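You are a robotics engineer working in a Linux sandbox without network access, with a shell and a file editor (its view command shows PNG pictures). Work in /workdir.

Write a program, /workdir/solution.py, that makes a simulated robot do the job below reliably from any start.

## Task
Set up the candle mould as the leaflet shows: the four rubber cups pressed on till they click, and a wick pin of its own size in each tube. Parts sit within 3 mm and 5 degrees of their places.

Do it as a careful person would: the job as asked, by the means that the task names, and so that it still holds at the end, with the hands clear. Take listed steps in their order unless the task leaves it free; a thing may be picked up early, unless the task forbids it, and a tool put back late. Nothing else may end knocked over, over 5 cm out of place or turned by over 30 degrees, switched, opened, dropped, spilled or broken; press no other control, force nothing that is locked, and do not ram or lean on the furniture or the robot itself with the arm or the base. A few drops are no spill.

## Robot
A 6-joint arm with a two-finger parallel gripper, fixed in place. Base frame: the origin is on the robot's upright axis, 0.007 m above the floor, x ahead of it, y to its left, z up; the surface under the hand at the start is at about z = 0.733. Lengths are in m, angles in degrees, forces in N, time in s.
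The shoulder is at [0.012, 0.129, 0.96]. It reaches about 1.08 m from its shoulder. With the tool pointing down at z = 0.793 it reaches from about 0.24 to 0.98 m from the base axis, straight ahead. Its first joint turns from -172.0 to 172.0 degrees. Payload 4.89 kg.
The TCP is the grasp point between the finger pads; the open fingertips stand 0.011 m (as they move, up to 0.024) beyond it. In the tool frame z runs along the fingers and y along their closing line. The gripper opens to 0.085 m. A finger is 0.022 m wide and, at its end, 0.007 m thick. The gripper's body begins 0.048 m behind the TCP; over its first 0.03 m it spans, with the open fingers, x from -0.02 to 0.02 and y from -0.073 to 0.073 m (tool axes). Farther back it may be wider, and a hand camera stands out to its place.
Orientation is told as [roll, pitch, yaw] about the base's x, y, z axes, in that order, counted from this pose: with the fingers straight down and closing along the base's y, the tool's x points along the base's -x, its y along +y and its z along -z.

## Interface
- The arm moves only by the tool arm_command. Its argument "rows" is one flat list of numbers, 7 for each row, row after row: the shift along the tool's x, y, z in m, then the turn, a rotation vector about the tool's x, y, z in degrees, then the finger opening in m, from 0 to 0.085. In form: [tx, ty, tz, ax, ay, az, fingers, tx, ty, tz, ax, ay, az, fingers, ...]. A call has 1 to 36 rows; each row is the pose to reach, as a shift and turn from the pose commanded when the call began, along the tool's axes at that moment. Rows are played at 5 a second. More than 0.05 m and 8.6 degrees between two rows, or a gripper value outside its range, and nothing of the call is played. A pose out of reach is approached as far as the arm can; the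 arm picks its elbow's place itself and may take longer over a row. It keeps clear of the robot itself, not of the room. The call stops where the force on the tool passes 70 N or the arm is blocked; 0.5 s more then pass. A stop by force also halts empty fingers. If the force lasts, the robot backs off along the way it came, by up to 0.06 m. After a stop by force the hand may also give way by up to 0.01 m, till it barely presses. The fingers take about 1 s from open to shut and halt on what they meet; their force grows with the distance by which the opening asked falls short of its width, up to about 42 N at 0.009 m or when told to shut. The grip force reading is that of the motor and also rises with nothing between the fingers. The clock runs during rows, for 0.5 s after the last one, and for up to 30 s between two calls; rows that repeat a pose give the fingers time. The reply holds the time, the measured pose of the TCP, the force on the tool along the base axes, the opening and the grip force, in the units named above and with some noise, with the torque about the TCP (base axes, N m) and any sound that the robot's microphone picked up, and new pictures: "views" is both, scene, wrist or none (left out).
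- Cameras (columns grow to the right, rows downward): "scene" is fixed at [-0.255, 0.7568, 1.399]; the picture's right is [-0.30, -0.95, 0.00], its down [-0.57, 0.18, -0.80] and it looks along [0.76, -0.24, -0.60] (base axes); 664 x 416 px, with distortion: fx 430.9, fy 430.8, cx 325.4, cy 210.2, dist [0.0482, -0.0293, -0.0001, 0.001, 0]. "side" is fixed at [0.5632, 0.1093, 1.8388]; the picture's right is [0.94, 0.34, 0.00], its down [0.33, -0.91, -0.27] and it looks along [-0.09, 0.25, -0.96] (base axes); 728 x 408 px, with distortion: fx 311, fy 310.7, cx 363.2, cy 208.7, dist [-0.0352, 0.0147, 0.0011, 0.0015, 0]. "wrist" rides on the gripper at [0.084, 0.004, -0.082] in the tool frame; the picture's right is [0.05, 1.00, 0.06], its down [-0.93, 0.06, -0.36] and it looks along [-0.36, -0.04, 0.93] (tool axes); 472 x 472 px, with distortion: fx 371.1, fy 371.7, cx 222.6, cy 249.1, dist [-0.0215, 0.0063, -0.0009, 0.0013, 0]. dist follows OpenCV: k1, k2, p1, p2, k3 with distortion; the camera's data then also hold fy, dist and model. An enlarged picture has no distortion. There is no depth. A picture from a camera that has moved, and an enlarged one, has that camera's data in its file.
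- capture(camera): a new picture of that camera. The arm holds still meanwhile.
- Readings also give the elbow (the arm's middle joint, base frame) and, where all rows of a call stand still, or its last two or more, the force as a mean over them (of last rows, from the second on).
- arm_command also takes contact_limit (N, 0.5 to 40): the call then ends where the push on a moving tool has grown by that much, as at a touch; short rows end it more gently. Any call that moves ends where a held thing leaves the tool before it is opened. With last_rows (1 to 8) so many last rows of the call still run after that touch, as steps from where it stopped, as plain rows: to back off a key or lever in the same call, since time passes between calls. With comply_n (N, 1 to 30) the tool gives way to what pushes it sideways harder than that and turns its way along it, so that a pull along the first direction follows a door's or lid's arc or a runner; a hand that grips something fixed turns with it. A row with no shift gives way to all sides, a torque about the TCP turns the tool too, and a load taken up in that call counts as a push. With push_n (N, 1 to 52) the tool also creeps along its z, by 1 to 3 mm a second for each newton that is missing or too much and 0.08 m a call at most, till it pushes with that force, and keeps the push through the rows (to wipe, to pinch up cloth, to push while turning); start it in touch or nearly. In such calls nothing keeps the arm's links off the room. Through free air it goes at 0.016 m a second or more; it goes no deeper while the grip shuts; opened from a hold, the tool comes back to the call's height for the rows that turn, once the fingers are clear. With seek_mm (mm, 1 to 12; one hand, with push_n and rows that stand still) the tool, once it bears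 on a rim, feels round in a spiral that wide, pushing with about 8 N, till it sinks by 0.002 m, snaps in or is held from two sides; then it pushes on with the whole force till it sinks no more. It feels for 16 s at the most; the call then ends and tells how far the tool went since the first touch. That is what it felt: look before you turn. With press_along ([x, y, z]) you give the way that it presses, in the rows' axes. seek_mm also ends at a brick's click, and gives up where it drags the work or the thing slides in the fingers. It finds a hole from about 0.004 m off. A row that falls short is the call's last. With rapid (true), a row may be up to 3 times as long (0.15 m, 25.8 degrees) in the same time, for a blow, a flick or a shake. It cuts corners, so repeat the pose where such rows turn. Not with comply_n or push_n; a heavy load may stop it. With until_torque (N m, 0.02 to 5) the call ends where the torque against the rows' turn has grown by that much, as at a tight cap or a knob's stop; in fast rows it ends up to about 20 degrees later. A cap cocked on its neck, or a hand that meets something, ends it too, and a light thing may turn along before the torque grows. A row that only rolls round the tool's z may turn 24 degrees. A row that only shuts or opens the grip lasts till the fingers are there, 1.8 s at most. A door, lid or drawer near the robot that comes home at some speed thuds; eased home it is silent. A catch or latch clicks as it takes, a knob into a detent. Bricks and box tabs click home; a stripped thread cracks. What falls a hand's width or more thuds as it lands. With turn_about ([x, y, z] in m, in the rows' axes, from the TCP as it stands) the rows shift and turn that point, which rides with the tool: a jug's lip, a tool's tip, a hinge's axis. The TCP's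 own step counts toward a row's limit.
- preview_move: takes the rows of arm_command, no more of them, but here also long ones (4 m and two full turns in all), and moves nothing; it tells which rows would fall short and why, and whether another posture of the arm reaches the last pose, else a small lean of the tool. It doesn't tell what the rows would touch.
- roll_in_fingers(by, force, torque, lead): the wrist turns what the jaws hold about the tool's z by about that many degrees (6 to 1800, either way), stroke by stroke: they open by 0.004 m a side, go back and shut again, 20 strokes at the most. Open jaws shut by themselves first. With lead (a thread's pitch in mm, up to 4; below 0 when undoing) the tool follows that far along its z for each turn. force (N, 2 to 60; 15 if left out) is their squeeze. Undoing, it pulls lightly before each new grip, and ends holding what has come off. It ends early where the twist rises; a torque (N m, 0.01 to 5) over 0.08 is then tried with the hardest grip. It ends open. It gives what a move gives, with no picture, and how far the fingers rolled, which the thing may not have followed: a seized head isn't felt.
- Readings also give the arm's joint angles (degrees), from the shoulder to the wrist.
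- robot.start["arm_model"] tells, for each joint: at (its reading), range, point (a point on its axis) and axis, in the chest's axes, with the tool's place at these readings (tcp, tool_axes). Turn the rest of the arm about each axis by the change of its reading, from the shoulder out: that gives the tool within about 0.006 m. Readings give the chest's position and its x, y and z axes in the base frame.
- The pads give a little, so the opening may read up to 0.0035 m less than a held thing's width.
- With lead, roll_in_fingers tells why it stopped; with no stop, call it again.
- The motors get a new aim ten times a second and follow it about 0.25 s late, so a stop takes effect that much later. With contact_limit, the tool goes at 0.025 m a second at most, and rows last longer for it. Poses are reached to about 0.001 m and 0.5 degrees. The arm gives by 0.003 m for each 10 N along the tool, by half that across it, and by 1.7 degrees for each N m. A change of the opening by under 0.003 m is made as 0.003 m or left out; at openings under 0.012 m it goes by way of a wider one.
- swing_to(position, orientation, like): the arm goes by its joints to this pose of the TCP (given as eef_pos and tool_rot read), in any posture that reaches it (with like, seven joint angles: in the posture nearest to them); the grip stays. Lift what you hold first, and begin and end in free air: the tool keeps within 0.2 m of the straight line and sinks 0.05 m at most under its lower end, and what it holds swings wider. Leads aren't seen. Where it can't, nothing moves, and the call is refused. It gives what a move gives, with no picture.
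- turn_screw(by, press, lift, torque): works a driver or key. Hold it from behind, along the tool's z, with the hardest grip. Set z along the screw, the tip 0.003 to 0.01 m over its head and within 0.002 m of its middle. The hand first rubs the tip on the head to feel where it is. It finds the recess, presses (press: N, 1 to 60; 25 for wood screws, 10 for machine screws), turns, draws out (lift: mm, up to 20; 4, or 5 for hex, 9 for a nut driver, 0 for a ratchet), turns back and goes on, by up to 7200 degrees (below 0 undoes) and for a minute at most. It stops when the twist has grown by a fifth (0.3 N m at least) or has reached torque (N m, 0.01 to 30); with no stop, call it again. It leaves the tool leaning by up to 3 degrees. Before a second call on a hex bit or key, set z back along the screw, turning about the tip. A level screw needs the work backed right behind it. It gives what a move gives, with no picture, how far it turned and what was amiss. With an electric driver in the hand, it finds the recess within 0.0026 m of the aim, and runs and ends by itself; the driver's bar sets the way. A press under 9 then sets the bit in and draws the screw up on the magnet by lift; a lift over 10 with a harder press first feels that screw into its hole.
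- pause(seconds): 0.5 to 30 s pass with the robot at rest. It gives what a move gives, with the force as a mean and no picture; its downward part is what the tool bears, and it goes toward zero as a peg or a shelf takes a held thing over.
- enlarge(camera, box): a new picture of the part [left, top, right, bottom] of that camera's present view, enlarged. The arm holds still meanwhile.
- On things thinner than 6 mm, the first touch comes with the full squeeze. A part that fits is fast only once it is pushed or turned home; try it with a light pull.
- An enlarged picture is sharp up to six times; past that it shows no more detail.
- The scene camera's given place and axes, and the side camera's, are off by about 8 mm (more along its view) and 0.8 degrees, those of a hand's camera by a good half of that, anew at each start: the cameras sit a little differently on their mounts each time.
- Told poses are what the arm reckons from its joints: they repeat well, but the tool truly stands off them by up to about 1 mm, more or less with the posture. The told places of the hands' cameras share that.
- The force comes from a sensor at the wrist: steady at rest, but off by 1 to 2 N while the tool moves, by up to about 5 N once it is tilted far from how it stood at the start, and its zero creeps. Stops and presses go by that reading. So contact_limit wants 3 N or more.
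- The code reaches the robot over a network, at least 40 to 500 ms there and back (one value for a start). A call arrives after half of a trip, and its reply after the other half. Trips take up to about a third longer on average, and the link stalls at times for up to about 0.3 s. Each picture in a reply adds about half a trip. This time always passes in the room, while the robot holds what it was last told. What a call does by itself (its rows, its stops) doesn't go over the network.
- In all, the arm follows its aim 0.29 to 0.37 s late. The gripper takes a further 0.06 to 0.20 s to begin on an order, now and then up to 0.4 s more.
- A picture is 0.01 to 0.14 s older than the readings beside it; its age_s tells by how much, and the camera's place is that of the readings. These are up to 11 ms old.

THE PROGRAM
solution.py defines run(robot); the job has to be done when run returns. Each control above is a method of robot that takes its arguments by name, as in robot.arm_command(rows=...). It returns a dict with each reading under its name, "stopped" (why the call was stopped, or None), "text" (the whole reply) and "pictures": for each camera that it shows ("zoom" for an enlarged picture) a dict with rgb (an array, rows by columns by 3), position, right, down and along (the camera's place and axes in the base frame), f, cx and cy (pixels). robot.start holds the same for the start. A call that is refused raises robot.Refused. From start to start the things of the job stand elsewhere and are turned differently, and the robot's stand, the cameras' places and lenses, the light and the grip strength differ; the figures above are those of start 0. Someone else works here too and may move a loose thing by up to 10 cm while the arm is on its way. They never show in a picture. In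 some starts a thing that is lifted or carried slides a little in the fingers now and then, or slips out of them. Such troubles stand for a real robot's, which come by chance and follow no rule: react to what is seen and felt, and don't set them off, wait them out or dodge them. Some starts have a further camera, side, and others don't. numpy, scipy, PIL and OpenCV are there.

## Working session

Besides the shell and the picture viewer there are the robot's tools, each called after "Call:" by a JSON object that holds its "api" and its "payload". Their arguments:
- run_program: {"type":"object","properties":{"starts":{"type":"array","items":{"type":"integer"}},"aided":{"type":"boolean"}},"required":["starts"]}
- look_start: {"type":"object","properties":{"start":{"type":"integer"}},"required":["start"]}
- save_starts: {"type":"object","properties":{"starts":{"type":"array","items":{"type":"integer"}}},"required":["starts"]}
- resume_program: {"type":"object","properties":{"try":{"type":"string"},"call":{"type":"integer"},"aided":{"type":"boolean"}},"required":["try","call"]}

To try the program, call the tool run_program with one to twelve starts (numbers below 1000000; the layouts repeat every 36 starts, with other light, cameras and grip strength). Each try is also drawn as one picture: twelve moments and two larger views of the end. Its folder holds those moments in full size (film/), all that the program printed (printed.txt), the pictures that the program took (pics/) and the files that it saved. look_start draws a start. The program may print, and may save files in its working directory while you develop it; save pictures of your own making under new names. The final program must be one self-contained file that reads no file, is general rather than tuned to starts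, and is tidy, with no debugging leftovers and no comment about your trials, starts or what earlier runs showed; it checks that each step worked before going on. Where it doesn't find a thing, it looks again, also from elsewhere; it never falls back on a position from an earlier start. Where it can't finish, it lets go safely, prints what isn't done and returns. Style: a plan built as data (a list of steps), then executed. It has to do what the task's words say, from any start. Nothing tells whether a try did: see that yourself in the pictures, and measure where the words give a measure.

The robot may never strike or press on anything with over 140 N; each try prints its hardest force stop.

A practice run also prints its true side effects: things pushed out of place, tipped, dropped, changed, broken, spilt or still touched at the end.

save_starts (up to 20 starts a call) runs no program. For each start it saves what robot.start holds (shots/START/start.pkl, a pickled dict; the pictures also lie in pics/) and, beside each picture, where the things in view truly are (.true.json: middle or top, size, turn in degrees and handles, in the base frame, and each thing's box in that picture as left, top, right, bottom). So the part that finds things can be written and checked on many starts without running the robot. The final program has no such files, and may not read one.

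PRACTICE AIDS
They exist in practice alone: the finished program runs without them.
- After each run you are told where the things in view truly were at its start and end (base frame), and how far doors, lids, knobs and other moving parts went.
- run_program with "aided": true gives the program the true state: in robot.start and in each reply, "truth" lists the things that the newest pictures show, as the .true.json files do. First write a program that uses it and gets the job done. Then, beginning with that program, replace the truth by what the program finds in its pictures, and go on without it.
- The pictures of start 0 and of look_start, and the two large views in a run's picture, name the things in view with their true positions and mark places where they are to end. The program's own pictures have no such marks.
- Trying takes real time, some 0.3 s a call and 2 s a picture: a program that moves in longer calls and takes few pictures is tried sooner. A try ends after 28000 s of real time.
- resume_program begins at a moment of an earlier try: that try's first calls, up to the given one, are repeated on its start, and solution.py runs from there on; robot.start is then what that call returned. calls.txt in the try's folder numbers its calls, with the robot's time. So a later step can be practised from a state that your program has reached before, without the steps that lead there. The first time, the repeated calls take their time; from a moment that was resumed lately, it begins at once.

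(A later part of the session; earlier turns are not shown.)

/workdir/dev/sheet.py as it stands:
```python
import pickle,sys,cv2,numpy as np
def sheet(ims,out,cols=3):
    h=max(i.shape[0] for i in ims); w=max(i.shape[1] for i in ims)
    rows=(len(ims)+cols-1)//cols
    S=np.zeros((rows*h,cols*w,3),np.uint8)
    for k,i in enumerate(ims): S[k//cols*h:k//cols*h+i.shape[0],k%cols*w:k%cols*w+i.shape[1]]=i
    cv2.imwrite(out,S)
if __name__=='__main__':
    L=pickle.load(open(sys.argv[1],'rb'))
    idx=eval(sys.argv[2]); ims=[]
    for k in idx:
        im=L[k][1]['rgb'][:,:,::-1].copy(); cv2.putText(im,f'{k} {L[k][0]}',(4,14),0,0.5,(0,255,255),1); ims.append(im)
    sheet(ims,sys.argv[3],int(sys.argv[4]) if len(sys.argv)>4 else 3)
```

```bash
cd /workdir && ls && ls parts dev runs && cat parts/10_geometry.py && cat parts/30_views.py
```

```text
dev
parts
pics
runs
shots
solution.py
start0
v
dev:
cal.pkl
cal2.pkl
geom_old.py
kin.py
leaf.py
lib0.py
m1.pkl
measure.py
mont.py
par.json
sheet.py
st.py
stats0.py
t1.py
t2.py
t3.py
views_old.py

parts:
10_geometry.py
30_views.py

runs:
003_start0
004_start1
004_start14
004_start21
004_start4
005_start1
006_start36
006_start38
006_start39
006_start41
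006_start42
006_start43
006_start44
006_start45
006_start46
006_start47
006_start48
006_start49
from dataclasses import dataclass
from functools import lru_cache
from itertools import combinations, product

import cv2
import numpy as np
from scipy.spatial.transform import Rotation

MM = 0.001
X, Y, Z = np.eye(3)


# ---------------------------------------------------------------- geometry

def unit(v):
    return v / np.maximum(np.linalg.norm(v, axis=-1, keepdims=True), 1e-12)


def turn(axis, degrees):
    """Rotation matrix about a unit axis; an array of angles gives a stack of them."""
    return Rotation.from_rotvec(np.multiply.outer(np.radians(degrees), axis)).as_matrix()


def pose(rotation=np.eye(3), place=(0, 0, 0)):
    """Homogeneous transform; stacks of rotations or places give a stack."""
    stack = np.broadcast_shapes(np.shape(rotation)[:-2], np.shape(place)[:-1])
    T = np.zeros(stack + (4, 4))
    T[..., :3, :3], T[..., :3, 3], T[..., 3, 3] = rotation, place, 1
    return T


def inverse(T):
    back = np.swapaxes(T[..., :3, :3], -1, -2)
    return pose(back, -(back @ T[..., :3, 3:])[..., 0])


def apply(T, points):
    return np.asarray(points) @ T[:3, :3].T + T[:3, 3]


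def shifted(T, by):
    return pose(T[..., :3, :3], T[..., :3, 3] + by)


def turned(T, rotation, about):
    return pose(rotation, about - rotation @ about) @ T


def frame(z, x_hint=X):
    """Axes with the given z, and x as near to the hint as can be."""
    z = unit(np.asarray(z, float))
    y = np.cross(z, x_hint)
    y = unit(y if np.linalg.norm(y) > 1e-6 else np.cross(z, np.roll(x_hint, 1)))
    return np.column_stack([np.cross(y, z), y, z])


def rotation_vector(R):
    return Rotation.from_matrix(R).as_rotvec(degrees=True)


def angle_between(a, b):
    return np.degrees(np.arccos(np.clip(np.sum(unit(a) * unit(b), axis=-1), -1, 1)))


def bearing(v):
    return np.degrees(np.arctan2(v[..., 1], v[..., 0]))


def spaced(a, b, step):
    return np.linspace(a, b, int(np.ceil(np.linalg.norm(np.subtract(b, a)) / step + 0.013)) + 1)


class Shape:
    """A body made of boxes and turned profiles. It is drawn in mm and kept in m.

    It has convex solids (to tell what hides what), weighted edge samples (to match
    with pictures) and a skin of points (to keep the hand clear of it).
    """

    SIDES = 12

    def __init__(self, scale=1.0, step=2.0):
        self.mm, self.step = scale * MM, step
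        self.planes = np.zeros((0, self.SIDES + 2, 4))
        self.creases = np.zeros((0, 7))
        self.flanks = np.zeros((0, 6))
        self.skin = np.zeros((0, 3))

    def _add_solid(self, normals, offsets, skin):
        planes = np.column_stack([normals, np.multiply(offsets, self.mm)])
        self.planes = np.concatenate([self.planes, np.resize(planes, (1, self.SIDES + 2, 4))])
        self.skin = np.vstack([self.skin, skin * self.mm])
        self.middle = (self.skin.min(0) + self.skin.max(0)) / 2
        self.radius = np.linalg.norm(self.skin - self.middle, axis=1).max()

    def _add_crease(self, points, tangents, weight):
        if weight:
            rows = np.column_stack([points * self.mm, unit(tangents), np.full(len(points), weight)])
            self.creases = np.vstack([self.creases, rows])

    def line(self, a, b, weight=1.0):
        marks = spaced(a, b, self.step)
        self._add_crease((marks[1:] + marks[:-1]) / 2, np.diff(marks, axis=0), weight)

    def rectangle(self, xs, ys, z, weight=1.0):
        for k in range(2):
            self.line((xs[0], ys[k], z), (xs[1], ys[k], z), weight)
            self.line((xs[k], ys[0], z), (xs[k], ys[1], z), weight)

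    @staticmethod
    def _spokes(count):
        return turn(Z, np.arange(count) * 360 / count)[:, :, 0]

    def ring(self, radius, z, weight=1.0, at=(0, 0)):
        out = self._spokes(max(10, int(2 * np.pi * radius / self.step)))
        self._add_crease(out * radius + (*at, z), np.cross(Z, out), weight)

    def box(self, xs, ys, zs, top=0.0, sides=0.0, foot=0.0):
        """A solid box; top, sides and foot weigh how well those edges show."""
        low, high = np.sort([xs, ys, zs], axis=1).T
        grid = np.array(list(product(*(spaced(a, b, 4.0) for a, b in zip(low, high)))))
        outside = np.any(np.isclose(grid, low) | np.isclose(grid, high), axis=1)
        self._add_solid(np.vstack([np.eye(3), -np.eye(3)]), np.r_[high, -low], grid[outside])
        self.rectangle(xs, ys, zs[1], top)
        self.rectangle(xs, ys, zs[0], foot)
        for x, y in product(xs, ys):
            self.line((x, y, zs[0]), (x, y, zs[1]), sides)

    def lathe(self, profile, at=(0, 0), weight=1.0):
        """A turned solid from (radius, height, weight of the ring there), bottom to top."""
        for radius, z, ring_weight in profile:
            self.ring(radius, z, ring_weight, at)
        for (r0, z0, _), (r1, z1, _) in zip(profile, profile[1:]):
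            if z1 <= z0:
                continue
            slope, inset = (r1 - r0) / (z1 - z0), np.cos(np.pi / self.SIDES)
            length = np.hypot(1, slope * inset)
            normals = np.vstack([(self._spokes(self.SIDES) - slope * inset * Z) / length, Z, -Z])
            offsets = np.r_[[(r0 - slope * z0) * inset / length] * self.SIDES, z1, -z0]
            skin = [self._spokes(max(4, int(2.2 * r))) * r + (*at, z)
                    for r, z in spaced((r0, z0), (r1, z1), 4.0)]
            self._add_solid(normals, offsets + normals[:, :2] @ at, np.vstack(skin))
            marks = spaced((r0, z0), (r1, z1), self.step) * self.mm
            rows = [(at[0] * self.mm, at[1] * self.mm, z, r, slope, weight)
                    for r, z in (marks[1:] + marks[:-1]) / 2]
            self.flanks = np.vstack([self.flanks, rows])

    def hides(self, points, eye, grow):
        """Which of the points the body, grown by a margin, hides from the eye."""
        normals, offsets = self.planes[..., :3].reshape(-1, 3), self.planes[..., 3].ravel() + grow
        along = points @ normals.T
        slope = (eye @ normals.T - along).reshape(len(points), *self.planes.shape[:2])
        slope[np.abs(slope) < 1e-12] = 1e-12
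        cut = (offsets - along).reshape(slope.shape) / slope
        enter = np.where(slope < 0, cut, 0).max(-1)
        leave = np.where(slope > 0, cut, 1).min(-1)
        return np.any(enter < leave, axis=1)

    def distance(self, points):
        """Distance of the points from the body, a little short at corners; negative inside."""
        gaps = points @ self.planes[..., :3].reshape(-1, 3).T - self.planes[..., 3].ravel()
        return gaps.reshape(len(points), *self.planes.shape[:2]).max(-1).min(-1)

    def outline(self, eye):
        """Rows of (point, tangent, weight) for the edges that an eye at this place sees."""
        centres, (radius, slope, weight) = self.flanks[:, :3], self.flanks[:, 3:].T
        to_eye = eye - centres
        toward = unit(to_eye * (1, 1, 0))
        cosine = (radius + slope * to_eye[:, 2]) / np.maximum(np.hypot(*to_eye[:, :2].T), 1e-9)
        sine = np.sqrt(np.maximum(1 - cosine ** 2, 0))
        rows = [self.creases]
        for side in (-1, 1):
            out = toward * cosine[:, None] + np.cross(Z, toward) * side * sine[:, None]
            limb = [centres + out * radius[:, None], unit(Z + out * slope[:, None]), weight]
            rows.append(np.column_stack(limb)[sine > 0.2])
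        rows = np.vstack(rows)
        return rows[~self.hides(rows[:, :3], eye, -0.15 * MM)]


# ---------------------------------------------------------------- pictures

def sample(image, pixels):
    """Bilinear values of an image at an array of (column, row)."""
    flat = np.asarray(pixels, np.float32).reshape(-1, 2)
    count = len(flat)
    sheet = np.zeros((count // 1024 + 1, 1024, 2), np.float32)
    sheet.reshape(-1, 2)[:count] = flat
    values = cv2.remap(image, sheet, None, cv2.INTER_LINEAR, borderMode=cv2.BORDER_REPLICATE)
    return values.reshape(-1, *image.shape[2:])[:count].reshape(pixels.shape[:-1] + image.shape[2:])


def stitch(tiles):
    """Joins enlarged pictures from one place: the picture, its focal length and its centre."""
    f = np.mean([tile["f"] for tile in tiles])
    centres = [np.array([tile["cx"], tile["cy"]]) for tile in tiles]
    if len(tiles) == 1:
        return tiles[0]["rgb"], f, centres[0]
    low = np.min([-c / t["f"] for t, c in zip(tiles, centres)], axis=0) * f + 3
    high = np.max([(t["rgb"].shape[1::-1] - c) / t["f"] for t, c in zip(tiles, centres)], axis=0) * f - 3
    size = tuple(int(n) for n in high - low)
    total, weights = 0, 1e-9
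    for tile, centre in zip(tiles, centres):
        zoom = f / tile["f"]
        warp = np.column_stack([np.eye(2) * zoom, -low - centre * zoom])
        fade = np.outer(*(np.bartlett(n) + 1e-3 for n in tile["rgb"].shape[:2])).astype(np.float32)
        fade = cv2.warpAffine(fade, warp, size)[..., None]
        total = total + fade * cv2.warpAffine(tile["rgb"], warp, size, borderMode=cv2.BORDER_REPLICATE)
        weights = weights + fade
    return np.round(total / weights).astype(np.uint8), f, -low


@dataclass
class Mount:
    """The wrist camera's told pose on the tool, and the correction to it."""
    told: np.ndarray
    fix: np.ndarray

    @property
    def true(self):
        return self.told @ self.fix


class View:
    """A picture from the wrist camera, with the pose and opening that the hand had."""

    def __init__(self, tiles, mount, opening):
        self.rgb, self.f, self.centre = stitch(tiles)
        last = tiles[-1]
        axes = np.column_stack([last["right"], last["down"], last["along"]])
        self.told = pose(Rotation.from_matrix(axes).as_matrix(), last["position"])
        self.mount, self.opening = mount, opening
        self._tones = {}

    @property
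    def camera(self):
        return self.told @ self.mount.fix

    @property
    def tool(self):
        return self.told @ inverse(self.mount.told)

    def project(self, points):
        """Pixels and depths of points in the base frame."""
        local = apply(inverse(self.camera), points)
        depth = np.maximum(local[..., 2], 0.01)
        return local[..., :2] * (self.f / depth[..., None]) + self.centre, depth

    def on_level(self, pixels, height):
        """Where the rays through these pixels meet a level plane."""
        camera = self.camera
        flat = (pixels - self.centre) / self.f
        rays = flat @ camera[:3, :2].T + camera[:3, 2]
        return camera[:3, 3] + rays * (height - camera[2, 3]) / np.minimum(rays[..., 2:], -0.05)

    def frames(self, pixels, border=2):
        limit = np.array(self.rgb.shape[1::-1]) - 1 - border
        return np.all((pixels >= border) & (pixels <= limit), axis=-1)

    def shows(self, points, others=()):
        """Which points lie in the picture, hidden neither by the fingers nor by the other things."""
        bodies = [(hand_shape(round(self.opening, 3)), self.tool)] + [(o.shape, o.pose) for o in others]
        return self.frames(self.project(points)[0]) & in_sight(points, self.camera[:3, 3], bodies)

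    def tones(self, blur):
        """The blurred picture on a log scale, on which contrast doesn't depend on the light."""
        if blur not in self._tones:
            self._tones[blur] = np.log(cv2.GaussianBlur(self.rgb.astype(np.float32), (0, 0), blur) + 40)
        return self._tones[blur]


def in_sight(points, eye, bodies):
    """Which points none of the bodies, given as (shape, pose), hides from the eye."""
    seen = np.ones(len(points), bool)
    rays = unit(points - eye)
    for shape, T in bodies:
        to_body = apply(T, shape.middle) - eye
        miss = to_body @ to_body - (rays @ to_body) ** 2
        near = seen & (miss < (shape.radius + 2 * MM) ** 2)
        if near.any():
            back = inverse(T)
            seen[near] = ~shape.hides(apply(back, points[near]), apply(back, eye), 0.4 * MM)
    return seen


class EdgeMatch:
    """A thing's edges in one view, each with the picture's nearest steps of colour."""

    TAPS = 12
    CLEAR_STEP = 0.05

    def __init__(self, view, thing, others, reach, offset=np.zeros(3)):
        self.view, self.thing = view, thing
        edges = thing.shape.outline(apply(inverse(thing.pose), view.camera[:3, 3]))
        edges = edges[view.shows(apply(thing.pose, edges[:, :3]), others)]
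        points = apply(thing.pose, edges[:, :3]) + offset
        pixels, depth = view.project(points)
        ahead = view.project(points + edges[:, 3:6] @ thing.pose[:3, :3].T * MM)[0] - pixels
        self.points = edges[:, :3] / thing.shape.mm
        self.pixel_size = view.project(thing.middle)[1] / view.f
        self.weight = edges[:, 6] * np.linalg.norm(ahead, axis=1) * depth / view.f / MM
        self.origin, along = pixels, unit(ahead)
        self.normal = along[:, ::-1] * (-1, 1)
        stride = max(0.6, reach / self.pixel_size / self.TAPS)
        taps = np.arange(-self.TAPS - 2, self.TAPS + 3) * stride
        probe = pixels[:, None] + taps[:, None] * self.normal[:, None]
        tones = view.tones(0.7 if stride < 1.4 else 1.5 if stride < 3 else 3)
        spread = max(1.2, 0.4 * MM / self.pixel_size)
        profile = sum(sample(tones, probe + k * spread * along[:, None]) for k in (-1, 0, 1)) / 3
        self._find_steps(np.exp(profile), stride)

    def _find_steps(self, profile, stride):
        change = profile[:, 2:] - profile[:, :-2]
        step = np.linalg.norm(change, axis=-1)
        contrast = np.linalg.norm(change / profile[:, 1:-1], axis=-1)[:, 1:-1]
        before, here, after = step[:, :-2], step[:, 1:-1], step[:, 2:]
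        peaks = np.where((here > before) & (here >= after), contrast, 0)
        fine = np.clip((after - before) / np.maximum(4 * here - 2 * before - 2 * after, 1e-9), -0.5, 0.5)
        best = np.argsort(-peaks, axis=1)[:, :4]
        self.steps = (best - self.TAPS + np.take_along_axis(fine, best, 1)) * stride * self.pixel_size
        peaks = np.take_along_axis(peaks, best, 1) ** 2
        self.clarity = peaks / (peaks + self.CLEAR_STEP ** 2)

    def compare(self, tolerance, offset=np.zeros(3)):
        """The edge points, their misses (m) from the likeliest steps, and how far those are trusted."""
        points = apply(self.thing.pose, self.points * self.thing.shape.mm) + offset
        moved = np.sum((self.view.project(points)[0] - self.origin) * self.normal, axis=1)
        misses = self.steps - (moved * self.pixel_size)[:, None]
        trust = self.clarity / (1 + (misses / max(tolerance, 1.2 * self.pixel_size)) ** 2) ** 2
        pick = np.arange(len(points)), trust.argmax(1)
        return points, misses[pick], trust[pick]

    def directions(self, points):
        """For each edge point, how its miss shrinks with a shift of the point."""
        camera = self.view.camera
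        local = apply(inverse(camera), points)
        inward = -np.sum(self.normal * local[:, :2], axis=1) / local[:, 2]
        gain = self.view.f * self.pixel_size / local[:, 2:]
        return np.column_stack([self.normal, inward]) * gain @ camera[:3, :3].T


def agreement(thing, views, others=()):
    """The share of the thing's visible edges that the views bear out, and how many are visible."""
    found = visible = 1e-9
    for view in views:
        match = EdgeMatch(view, thing, others, 1.5 * MM)
        offset = np.zeros(3)
        for tolerance in (1.2 * MM, 0.8 * MM, 0.6 * MM):
            points, misses, trust = match.compare(tolerance, offset)
            rows = match.directions(points)
            pull = rows.T * trust * match.weight
            offset += np.linalg.solve(pull @ rows + 2 * np.eye(3), pull @ misses - 2 * offset)
        found += match.compare(0.6 * MM, offset)[2] @ match.weight
        visible += match.weight.sum()
    return found / (visible + 5), visible


EDGE_NOISE = 0.5 * MM
POSTURE_ERROR = 0.35 * MM


def fit(things, views, others=(), reaches=(4, 2, 1), slack=(5, 5, 5, 10, 10, 10), kit=None):
    """Moves the things till their edges lie on those in the views.

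    reaches: how far (mm) edges are sought, round by round. slack: how far the poses may be off,
    in mm and degrees along and about the base axes. The arm's reckoning differs a little between
    postures, so each view but the last may shift. With a kit, its scale and the camera's mount are
    fitted as well.
    """
    mount, first_view = views[0].mount, 7 + 6 * len(things)
    common = np.r_[4 * MM, 4 * MM, 8 * MM, [0.008] * 3, 0.03] if kit else np.full(7, 1e-9)
    own = np.r_[np.multiply(slack[:3], MM), np.radians(slack[3:])]
    spread = np.r_[common, np.tile(own, len(things)), [POSTURE_ERROR] * 3 * len(views)]
    if not kit:
        spread[-3:] = 1e-9
    total = np.zeros(len(spread))
    offsets = total[first_view:].reshape(-1, 3)
    for reach in np.multiply(reaches, MM):
        matches = [(i, j, EdgeMatch(view, thing, [o for o in others if o is not thing], reach, offsets[j]))
                   for i, thing in enumerate(things) for j, view in enumerate(views)]
        for tolerance in reach * np.array([0.9, 0.7, 0.5, 0.4]):
            stiffness, pull = np.eye(len(spread)), -total / spread
            for i, j, match in matches:
                points, misses, trust = match.compare(tolerance, offsets[j])
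                push, camera = match.directions(points), match.view.camera
                columns = np.r_[:7, 7 + 6 * i:13 + 6 * i, first_view + 3 * j:first_view + 3 * j + 3]
                local, sideways = apply(inverse(camera), points), push @ camera[:3, :3]
                rows = spread[columns] * np.column_stack([
                    -sideways, -np.cross(local, sideways),
                    np.sum(push * (points - match.thing.pose[:3, 3]), axis=1),
                    push, np.cross(points - match.thing.middle, push), push])
                weighted = rows.T * trust * match.weight / (EDGE_NOISE ** 2 + match.pixel_size ** 2)
                stiffness[np.ix_(columns, columns)] += weighted @ rows
                pull[columns] += weighted @ misses
            change = np.linalg.solve(stiffness, pull) * spread
            total += change
            for thing, move in zip(things, change[7:first_view].reshape(-1, 6)):
                spin = Rotation.from_rotvec(move[3:]).as_matrix()
                thing.pose = shifted(turned(thing.pose, spin, thing.middle), move[:3])
            if kit:
                mount.fix = mount.fix @ pose(Rotation.from_rotvec(change[3:6]).as_matrix(), change[:3])
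                kit.scale *= 1 + change[6]
    return offsets
```

```bash
cd /workdir && cat dev/kin.py && cat dev/measure.py && cat solution.py | tail -70
```

```text
import numpy as np, cv2, pickle, time
from scipy.spatial.transform import Rotation as Rot
X,Y,Z=np.eye(3)
def unit(v): return v/np.maximum(np.linalg.norm(v,axis=-1,keepdims=True),1e-12)
def turn(axis,deg): return Rot.from_rotvec(np.multiply.outer(np.radians(deg),axis)).as_matrix()
def pose(R,p):
    T=np.eye(4); T[:3,:3]=R; T[:3,3]=p; return T
class Kin:
    def __init__(s,start):
        m=start['arm_model']; P=np.array(m['point'])+start['chest position']; A=np.array(m['axis']); v=A[1]
        flat=lambda d: np.linalg.norm(d-(d@v)*v)
        s.o=np.array([P[0,0],P[0,1],P[1,2]]); s.a=flat(P[3]-P[1]); s.b=flat(P[4]-P[3]); s.lat=(P[6]-P[0])@v
        s.d5=abs((P[6]-P[5])@A[5]); s.L=(np.array(m['tcp'])+start['chest position']-P[5])@A[6]
    def ik(s,T):
        x,z,p=T[:3,0],T[:3,2],T[:3,3]
        W=p-s.L*z-s.o; j1=np.arctan2(W[1],W[0])-np.arcsin(s.lat/np.hypot(W[0],W[1]))
        u=np.array([np.cos(j1),np.sin(j1),0]); v=np.cross(Z,u)
        j5=np.arccos(z@v); ph=np.arctan2(-z@u,-z[2]); e=u*np.cos(ph)-Z*np.sin(ph)
        j6=np.arctan2(-x@np.cross(z,e),-x@e)
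        w=W-s.d5*e; r,h=w@u,w[2]; d=np.hypot(r,h)
        c=(d*d-s.a**2-s.b**2)/(2*s.a*s.b); j3=np.arccos(np.clip(c,-1,1))
        j2=np.arctan2(r,h)-np.arctan2(s.b*np.sin(j3),s.a+s.b*np.cos(j3))
        return np.degrees([j1,j2,j3,j2+j3-ph,j5,j6,ph])
    def ok(s,T):
        j=s.ik(T); return j[2]>14 and 25<j[4]<155 and abs(j[5])<171
    def fk(s,p,w):
        ph,j5,j6=w; d=p-s.o
        j1=np.degrees(np.arctan2(d[1],d[0])-np.arcsin((s.lat+s.L*np.cos(np.radians(j5)))/np.hypot(d[0],d[1])))
        return pose(turn(Z,j1)@turn(Y,ph)@turn(X,90-j5)@np.diag([-1.,1,-1])@turn(Z,j6),p)
    def path(s,A,B):
        a,b=s.ik(A)[[6,4,5]],s.ik(B)[[6,4,5]]
        for n in range(1,200):
            P=[s.fk(A[:3,3]+(B[:3,3]-A[:3,3])*t,a+(b-a)*t) for t in np.linspace(0,1,n+1)]
            if np.linalg.norm(B[:3,3]-A[:3,3])/n<0.048 and all(Rot.from_matrix(p[:3,:3].T@q[:3,:3]).magnitude()<np.radians(8.2) for p,q in zip(P,P[1:])): return P[1:]
class Arm:
    def __init__(s,robot):
        s.r=robot; s.last=robot.start; s.grip=0.085; s.log=[]; s.k=Kin(robot.start)
        w=robot.start['pictures']['wrist']; s.w=w
        s.cam=np.linalg.inv(s.T)@pose(np.array([w['right'],w['down'],w['along']]).T,w['position'])
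        s.truth=robot.start.get('truth')
    @property
    def T(s): return pose(Rot.from_euler('xyz',s.last['tool_rot'],degrees=True).as_matrix()@np.diag([-1.,1,-1]),s.last['eef_pos'])
    def rows(s,P,grip=None,**kw):
        if grip is not None: s.grip=grip
        for i in range(0,len(P),36):
            rows=[]
            for T in P[i:i+36]:
                D=np.linalg.inv(s.T if i==0 else P[i-1])@T
                rows+=[*D[:3,3],*Rot.from_matrix(D[:3,:3]).as_rotvec(degrees=True),s.grip]
            t=time.time()
            s.last=s.r.arm_command(rows=[float(x) for x in rows],**kw)
        D=np.linalg.inv(P[-1])@s.T
        print('move',len(P),kw,'err',np.round((s.T[:3,3]-P[-1][:3,3])*1000,1),np.round(Rot.from_matrix(D[:3,:3]).as_rotvec(degrees=True),2),'F',s.last['force'],s.last['grip_width'],s.last['stopped'],s.last['time_s'],'real %.1f'%(time.time()-t))
        return s.last
    def go(s,T,**kw): return s.rows(s.k.path(s.T,T),**kw)
    def shot(s,name,box):
        r=s.r.enlarge(camera='wrist',box=[int(b) for b in box]); pic=r['pictures']['zoom']
        if r.get('truth'): s.truth=r['truth']
        s.log.append((name,pic,{k:v for k,v in r.items() if k!='pictures'},{k:v for k,v in s.last.items() if k!='pictures'}))
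        return pic
    def zoom(s,name,c,size):
        d=(np.linalg.inv(s.T@s.cam)@[*c,1])[:3]; uv=d[:2]/d[2]*s.w['f']+[s.w['cx'],s.w['cy']]
        h=min(236,max(40,size/2/d[2]*s.w['f'])); uv=np.clip(uv,h,472-h)
        return s.shot(name,[*(uv-h),*(uv+h)])
    def settle(s): s.last=s.r.pause(seconds=0.5)
    def campose(s,c,d,dist,j6):
        z=-unit(np.array(d,float)); x=unit(np.cross(Y,z)); R=np.array([x,np.cross(z,x),z]).T
        C=[pose(R@turn(Z,a),c-z*dist)@np.linalg.inv(s.cam) for a in range(0,360,5)]
        C=[T for T in C if s.k.ok(T)]
        return min(C,key=lambda T:abs(s.k.ik(T)[5]-j6)) if C else None
    def save(s): pickle.dump(dict(log=s.log,start=s.r.start),open('log.pkl','wb'))
import os
os.environ['OPENBLAS_NUM_THREADS']='1'
import pickle,sys,json,time
sys.path.insert(0,'dev')
from sheet import sheet
exec(open('dev/geom_old.py').read()); exec(open('dev/views_old.py').read())
def tip_reach(w): return 0.011+np.sqrt(0.0575**2-(w/2-0.0055)**2)-0.044
@lru_cache(None)
def hand_shape(w):
    s=Shape(); t=tip_reach(w)*1000; h=w*500
    for k in(-1,1):
        s.box((-11,11),(k*h,k*(h+8)),(t-38,t)); s.box((-8,8),(k*(h+4),k*(h+14)),(t-40,t-4)); s.box((-20,20),(k*h,k*(h+31)),(-60,t-38))
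    return s
PAR=dict(
 base=dict(L=140,W=45,H=12,sx=122,ow=12.5,ol=31,iw=7.6,il=25.6,top=32,p=50,sr=3.5,sh=16,st=2.5,sz=17),
 cup=dict(r=11,ri=8.3,h=16,fl=8),
 upright=dict(w=25,t=7,sh=92,tw=11,tt=7,th=106,cw=9,ct=5,top=110),
 rail=dict(L=140,W=26,H=12,sx=122,mw=7.6,ml=12,p=28,p2=80,r1=17,r2=12),
 slim_tube=dict(tip=3,cone=28,r=11.5,c0=92,c1=96,cr=15,nr=11.5,top=112,ri=10),
 stout_tube=dict(tip=3,cone=28,r=16.5,c0=92,c1=96,cr=20,nr=16.5,top=112,ri=15),
 slim_pin=dict(wr=1.3,p0=33,pr0=7,p1=38,pr=9.5,d0=41,d1=44,dr=12,kr=6.5,k1=59,kt=4.5,top=61),
 stout_pin=dict(wr=1.3,p0=33,pr0=12,p1=38,pr=14.5,d0=41,d1=44,dr=17,kr=6.5,k1=59,kt=4.5,top=61),
 rack=dict(L=135,y0=-75,y1=75,H=8,aL=130,a0=22,a1=72,ah=50,bL=130,b0=-52,b1=-26,bh=42,hy=47,h1=32,h2=97,h3=34,h4=102,r1=17,r2=12,py=-39,pr=2.2,q1=32,q2=97),
 tray=dict(L=140,y0=-100,y1=100,H=8,sx=70,sy=20,ow=30,ol=12,iw=26,il=8,top=22))
def build(kind,q,scale):
    q=type('Q',(),q); s=Shape(scale,4 if kind in('base','rack','rail','tray') else 1.5)
    if kind=='base':
        s.box((-q.L,q.L),(-q.W,q.W),(0,q.H),.3,0,.1)
        for x in(-q.sx,q.sx):
            for k in(-1,1):
                s.box((x+k*q.iw,x+k*q.ow),(-q.ol,q.ol),(q.H,q.top)); s.box((x-q.ow,x+q.ow),(k*q.il,k*q.ol),(q.H,q.top))
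            s.rectangle((x-q.ow,x+q.ow),(-q.ol,q.ol),q.top); s.rectangle((x-q.iw,x+q.iw),(-q.il,q.il),q.top); s.rectangle((x-q.ow,x+q.ow),(-q.ol,q.ol),q.H,.3)
        s.step=1.2
        for x in(-q.p2,-q.p,q.p,q.p2): s.lathe([(q.sr,q.H,.3),(q.sr,q.sh,1),(q.st,q.sz,1)],(x,0))
    if kind=='cup':
        s.lathe([(q.r,0,1),(q.r,q.h,1)]); s.ring(q.ri,q.h)
    if kind=='upright':
        s.box((-q.w,q.w),(-q.t,q.t),(0,q.sh),0,1,1); s.box((-q.tw,q.tw),(-q.tt,q.tt),(q.sh,q.th),.5,1,0); s.box((-q.cw,q.cw),(-q.ct,q.ct),(q.th,q.top),1)
        for k in(-1,1): s.rectangle((k*q.tw,k*q.w),(-q.t,q.t),q.sh)
    if kind=='rail':
        s.box((-q.L,q.L),(-q.W,q.W),(0,q.H),1,1,1)
        for k in(-1,1):
            s.rectangle((k*q.sx-q.mw,k*q.sx+q.mw),(-q.ml,q.ml),q.H); s.ring(q.r1,q.H,1,(k*q.p,0)); s.ring(q.r2,q.H,1,(k*q.p2,0))
    if 'tube' in kind:
        s.lathe([(q.tip,0,1),(q.r,q.cone,0),(q.r,q.c0,.3),(q.cr,q.c0,1),(q.cr,q.c1,1),(q.nr,q.c1,.3),(q.nr,q.top,1)]); s.ring(q.ri,q.top)
    if 'pin' in kind:
        s.lathe([(.5,0,.1),(q.wr,3,0),(q.wr,q.p0,0),(q.pr0,q.p0,1),(q.pr,q.p1,0),(q.pr,q.d0,.3),(q.dr,q.d0,1),(q.dr,q.d1,1),(q.kr,q.d1,.3),(q.kr,q.k1,.5),(q.kt,q.top,1)])
    if kind=='rack':
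        s.box((-q.L,q.L),(q.y0,q.y1),(0,q.H),1,0,.3); s.box((-q.aL,q.aL),(q.a0,q.a1),(q.H,q.ah),1,1,.3); s.box((-q.bL,q.bL),(q.b0,q.b1),(q.H,q.bh),1,1,.3)
        for x,r in((q.h2,q.r1),(q.h1,q.r1),(-q.h3,q.r2),(-q.h4,q.r2)): s.ring(r,q.ah,1,(x,q.hy))
        for x in(q.q1,q.q2,-q.q1,-q.q2): s.ring(q.pr,q.bh,1,(x,q.py))
    if kind=='tray':
        s.box((-q.L,q.L),(q.y0,q.y1),(0,q.H),1,0,.3)
        for x in(-q.sx,q.sx):
            s.box((x-q.ow,x+q.ow),(q.sy-q.ol,q.sy+q.ol),(q.H,q.top),1,1,.5); s.rectangle((x-q.iw,x+q.iw),(q.sy-q.il,q.sy+q.il),q.top)
    if kind=='pads':
        for k in(-1,1):
            for y in(k*q.h,k*(q.h+q.t)):
                s.line((q.w,y,q.z0+2),(q.w,y,q.z1-8)); s.line((-q.w+5,y,q.z1),(q.w-5,y,q.z1),float(y==k*q.h))
            s.line((-q.w,k*q.h,q.z0+2),(-q.w,k*q.h,q.z1-8)); s.line((-q.w,k*q.h,q.z0),(q.w,k*q.h,q.z0)); s.line((q.w,k*q.h,q.z0),(q.w,k*(q.h+q.t),q.z0))
        s.box((-1,1),(-1,1),(-1,1))
    return s
PAR['pads']=dict(h=42.7,t=5,w=11,z0=-26.5,z1=11)
PAR['base'].update(p=28,p2=80)
try:
    for k,v in json.load(open('dev/par.json')).items(): PAR[k].update(v)
except FileNotFoundError: pass
np.set_printoptions(suppress=True,linewidth=160)
class Kit: scale=1.0
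kit=Kit()
class Thing:
    def __init__(s,kind,T): s.kind=kind; s.pose=T; s._k=None
    @property
    def shape(s):
        k=(kit.scale,tuple(PAR[s.kind].values()))
        if k!=s._k: s._s=build(s.kind,PAR[s.kind],kit.scale); s._k=k
        return s._s
    @property
    def middle(s): return apply(s.pose,s.shape.middle)
def toolpose(r): return pose(Rotation.from_euler('xyz',r['tool_rot'],degrees=True).as_matrix()@np.diag([-1.,1,-1]),r['eef_pos'])
def load(path):
    D=pickle.load(open(path,'rb')); st=D['start']; w=st['pictures']['wrist']
    m=Mount(inverse(toolpose(st))@pose(np.column_stack([w['right'],w['down'],w['along']]),w['position']),pose())
    V=[];L=D['log'];i=0
    while i<len(L):
        n=4 if L[i][0] in('survey','cal','tray','rack') else 2 if L[i][0]=='fing' else 1
        V.append((L[i][0],View([l[1] for l in L[i:i+n]],m,L[i][3]['grip_width']))); i+=n
    return st,m,V
def draw(view,things,others=(),crop=None,size=472):
    im=view.rgb[:,:,::-1].copy(); lo=np.zeros(2); k=size/max(im.shape[:2])
    if crop is not None:
        uv=view.project(apply(crop.pose,crop.shape.skin))[0]; c=(uv.min(0)+uv.max(0))/2; h=(uv.max(0)-uv.min(0)).max()*0.58; lo=c-h; k=size/(2*h)
    im=cv2.warpAffine(im,np.column_stack([np.eye(2)*k,-lo*k]),(size,size),flags=cv2.INTER_CUBIC)
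    for t in things:
        e=t.shape.outline(apply(inverse(t.pose),view.camera[:3,3])); P=apply(t.pose,e[:,:3]); P=P[view.shows(P,[o for o in others if o is not t])]
        for u in (view.project(P)[0]-lo)*k: cv2.circle(im,tuple(int(round(x*16)) for x in u),10,(255,255,0),-1,cv2.LINE_AA,4)
    return im
def fitpar(things,views,fixed,others=(),reaches=(3,2,1.5,1,.7),slack=(5,5,5,10,10,10)):
    kind=things[0].kind; names=[n for n in PAR[kind] if n not in fixed]; n=len(names)
    for reach in reaches:
      offs=[fit([t],views,others,reaches=(reach,),slack=slack).copy() for t in things]
      for it in range(2):
        N=n+len(things)*(6+3*len(views)); H=np.diag(np.r_[[1/2.**2]*n,np.tile(np.r_[1/np.multiply(slack[:3],MM)**2,1/np.radians(slack[3:])**2,[1/POSTURE_ERROR**2]*3*len(views)],len(things))]); g=np.zeros(N)
        alt=[build(kind,{**PAR[kind],a:PAR[kind][a]+1e-5},kit.scale) for a in names]
        s0=build(kind,PAR[kind],kit.scale)
        for s in alt+[s0]: s.hides=lambda p,e,g:np.zeros(len(p),bool)
        for i,t in enumerate(things):
          for j,v in enumerate(views):
            m=EdgeMatch(v,t,[o for o in others if o is not t],reach*MM,offs[i][j]); P,r,tr=m.compare(reach*MM*.5,offs[i][j]); a=m.directions(P)
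            if not len(P): continue
            eye=apply(inverse(t.pose),v.camera[:3,3]); e0=s0.outline(eye)[:,:3]
            idx=np.linalg.norm(m.points[:,None]*s0.mm-e0[None],axis=2).argmin(1)
            J=[np.sum(((s.outline(eye)[idx,:3]-e0[idx])/1e-5@t.pose[:3,:3].T)*a,1) for s in alt]
            J=np.column_stack(J+[a,np.cross(P-t.middle,a),a]); b=n+i*(6+3*len(views)); c=np.r_[:n,b:b+6,b+6+3*j:b+9+3*j]
            W=J.T*tr*m.weight/((.2*MM)**2+m.pixel_size**2); H[np.ix_(c,c)]+=W@J; g[c]+=W@r
        d=np.linalg.solve(H,g)
        for a,x in zip(names,d): PAR[kind][a]+=x
        for i,t in enumerate(things):
            b=n+i*(6+3*len(views)); t.pose=shifted(turned(t.pose,Rotation.from_rotvec(d[b+3:b+6]).as_matrix(),t.middle),d[b:b+3]); offs[i]+=d[b+6:b+6+3*len(views)].reshape(-1,3)
    print(kind,{k:round(float(v),2) for k,v in PAR[kind].items()})
    for t in things: print('  middle',t.middle.round(4),'foot',apply(t.pose,t.shape.skin)[:,2].min().round(4),'tilt %.2f'%angle_between(t.pose[:3,2],Z),'yaw %.2f'%bearing(t.pose[:3,0]),'agree',np.round(agreement(t,views,[o for o in others if o is not t]),2))
def studs(view,c,z):
    rgb=cv2.GaussianBlur(view.rgb,(0,0),1).astype(float); y=np.log(np.minimum(rgb[...,0],rgb[...,1]*1.15)+20)-np.log(rgb[...,2]+20)
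    n,lab,st,cen=cv2.connectedComponentsWithStats((y>0.35).astype(np.uint8))
    return cen[1:][(st[1:,4]>25)&(st[1:,4]<700)]
def calib(st,m,V):
    from scipy.optimize import least_squares
    b=[t for t in st['truth'] if 'base' in t['name']][0]; z0=b['foot_top_z'][0]; kit.scale=b['size'][0]/0.28
    B=Thing('base',pose(turn(Z,b['yaw']),[*b['centre'][:2],z0])); C=[v for n,v in V if n=='cal']; q=PAR['base']
    S=np.array([[x,0,q['sz']-1] for x in(-q['p2'],-q['p'],q['p'],q['p2'])])*MM*kit.scale; obs=[]
    for v in C:
        c=studs(v,0,0)
        for i,u in enumerate(v.project(apply(B.pose,S))[0]):
            d=np.linalg.norm(c-u,axis=1)
            if d.min()<30: obs.append((v,i,c[d.argmin()]))
    def res(x):
        m.fix=pose(Rotation.from_rotvec(x[3:6]).as_matrix(),x[:3]); P=x[6:].reshape(4,3)
        return np.r_[np.concatenate([v.project(P[i])[0]-u for v,i,u in obs]),x[:3]/0.005,x[3:6]/0.008]
    r=least_squares(res,np.r_[np.zeros(6),apply(B.pose,S).ravel()],loss='soft_l1',x_scale=1e-3); res(r.x); P=r.x[6:].reshape(4,3)
    print('studs',len(obs),'rms %.2f'%r.fun.std(),(r.x[:3]*1000).round(1),np.degrees(r.x[3:6]).round(2),(apply(inverse(B.pose),P)*1000/kit.scale).round(1).tolist())
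    return B,C
        return np.degrees([j1,j2,j3,j2+j3-ph,j5,j6,ph])
    def ok(s,T):
        j=s.ik(T); return j[2]>14 and 25<j[4]<155 and abs(j[5])<171
    def fk(s,p,w):
        ph,j5,j6=w; d=p-s.o
        j1=np.degrees(np.arctan2(d[1],d[0])-np.arcsin((s.lat+s.L*np.cos(np.radians(j5)))/np.hypot(d[0],d[1])))
        return pose(turn(Z,j1)@turn(Y,ph)@turn(X,90-j5)@np.diag([-1.,1,-1])@turn(Z,j6),p)
    def path(s,A,B):
        a,b=s.ik(A)[[6,4,5]],s.ik(B)[[6,4,5]]
        for n in range(1,200):
            P=[s.fk(A[:3,3]+(B[:3,3]-A[:3,3])*t,a+(b-a)*t) for t in np.linspace(0,1,n+1)]
            if np.linalg.norm(B[:3,3]-A[:3,3])/n<0.048 and all(Rot.from_matrix(p[:3,:3].T@q[:3,:3]).magnitude()<np.radians(8.2) for p,q in zip(P,P[1:])): return P[1:]
class Arm:
    def __init__(s,robot):
        s.r=robot; s.last=robot.start; s.grip=0.085; s.log=[]; s.k=Kin(robot.start)
        w=robot.start['pictures']['wrist']; s.w=w
        s.cam=np.linalg.inv(s.T)@pose(np.array([w['right'],w['down'],w['along']]).T,w['position'])
        s.truth=robot.start.get('truth')
    @property
    def T(s): return pose(Rot.from_euler('xyz',s.last['tool_rot'],degrees=True).as_matrix()@np.diag([-1.,1,-1]),s.last['eef_pos'])
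    def rows(s,P,grip=None,**kw):
        if grip is not None: s.grip=grip
        for i in range(0,len(P),36):
            rows=[]
            for T in P[i:i+36]:
                D=np.linalg.inv(s.T if i==0 else P[i-1])@T
                rows+=[*D[:3,3],*Rot.from_matrix(D[:3,:3]).as_rotvec(degrees=True),s.grip]
            t=time.time()
            s.last=s.r.arm_command(rows=[float(x) for x in rows],**kw)
        D=np.linalg.inv(P[-1])@s.T
        print('move',len(P),kw,'err',np.round((s.T[:3,3]-P[-1][:3,3])*1000,1),np.round(Rot.from_matrix(D[:3,:3]).as_rotvec(degrees=True),2),'F',s.last['force'],s.last['grip_width'],s.last['stopped'],s.last['time_s'],'real %.1f'%(time.time()-t))
        return s.last
    def go(s,T,**kw): return s.rows(s.k.path(s.T,T),**kw)
    def shot(s,name,box):
        r=s.r.enlarge(camera='wrist',box=[int(b) for b in box]); pic=r['pictures']['zoom']
        if r.get('truth'): s.truth=r['truth']
        s.log.append((name,pic,{k:v for k,v in r.items() if k!='pictures'},{k:v for k,v in s.last.items() if k!='pictures'}))
        return pic
    def zoom(s,name,c,size):
        d=(np.linalg.inv(s.T@s.cam)@[*c,1])[:3]; uv=d[:2]/d[2]*s.w['f']+[s.w['cx'],s.w['cy']]
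        h=min(236,max(40,size/2/d[2]*s.w['f'])); uv=np.clip(uv,h,472-h)
        return s.shot(name,[*(uv-h),*(uv+h)])
    def settle(s): s.last=s.r.pause(seconds=0.5)
    def campose(s,c,d,dist,j6):
        z=-unit(np.array(d,float)); x=unit(np.cross(Y,z)); R=np.array([x,np.cross(z,x),z]).T
        C=[pose(R@turn(Z,a),c-z*dist)@np.linalg.inv(s.cam) for a in range(0,360,5)]
        C=[T for T in C if s.k.ok(T)]
        return min(C,key=lambda T:abs(s.k.ik(T)[5]-j6)) if C else None
    def save(s): pickle.dump(dict(log=s.log,start=s.r.start),open('log.pkl','wb'))
import sys
def run(robot):
    sys.stdout=open('out.txt','w',buffering=1)
    A=Arm(robot); T=robot.start['truth']
    b=[t for t in T if 'base' in t['name']]
    c=np.array(b[0]['centre']); az=np.degrees(np.arctan2(c[1],c[0]))
    a0=np.degrees(np.arctan2(A.T[1,3],A.T[0,3]))
    st=[a for a in a0+18*np.arange(-8,9) if abs(a-az)<=45]
    if a0>az: st=st[::-1]
    for a in st:
        P=A.campose(turn(Z,a)@[0.82,0,0.74],Z,0.55,-170)
        A.rows(A.k.path(A.T,P)+[P])
        for x in (0,228):
            for y in (0,228): A.shot('survey',[x,y,x+244,y+244])
    for tilt,bear,j6 in [(25,60,-165),(28,180,-110),(25,-70,-40)]:
        P=A.campose(c,turn(Z,az+bear)@turn(Y,tilt)@Z,0.32,j6)
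        if P is None: continue
        A.rows(A.k.path(A.T,P)+[P])
        for x in (0,228):
            for y in (0,228): A.shot('cal',[x,y,x+244,y+244])
    A.save()
```

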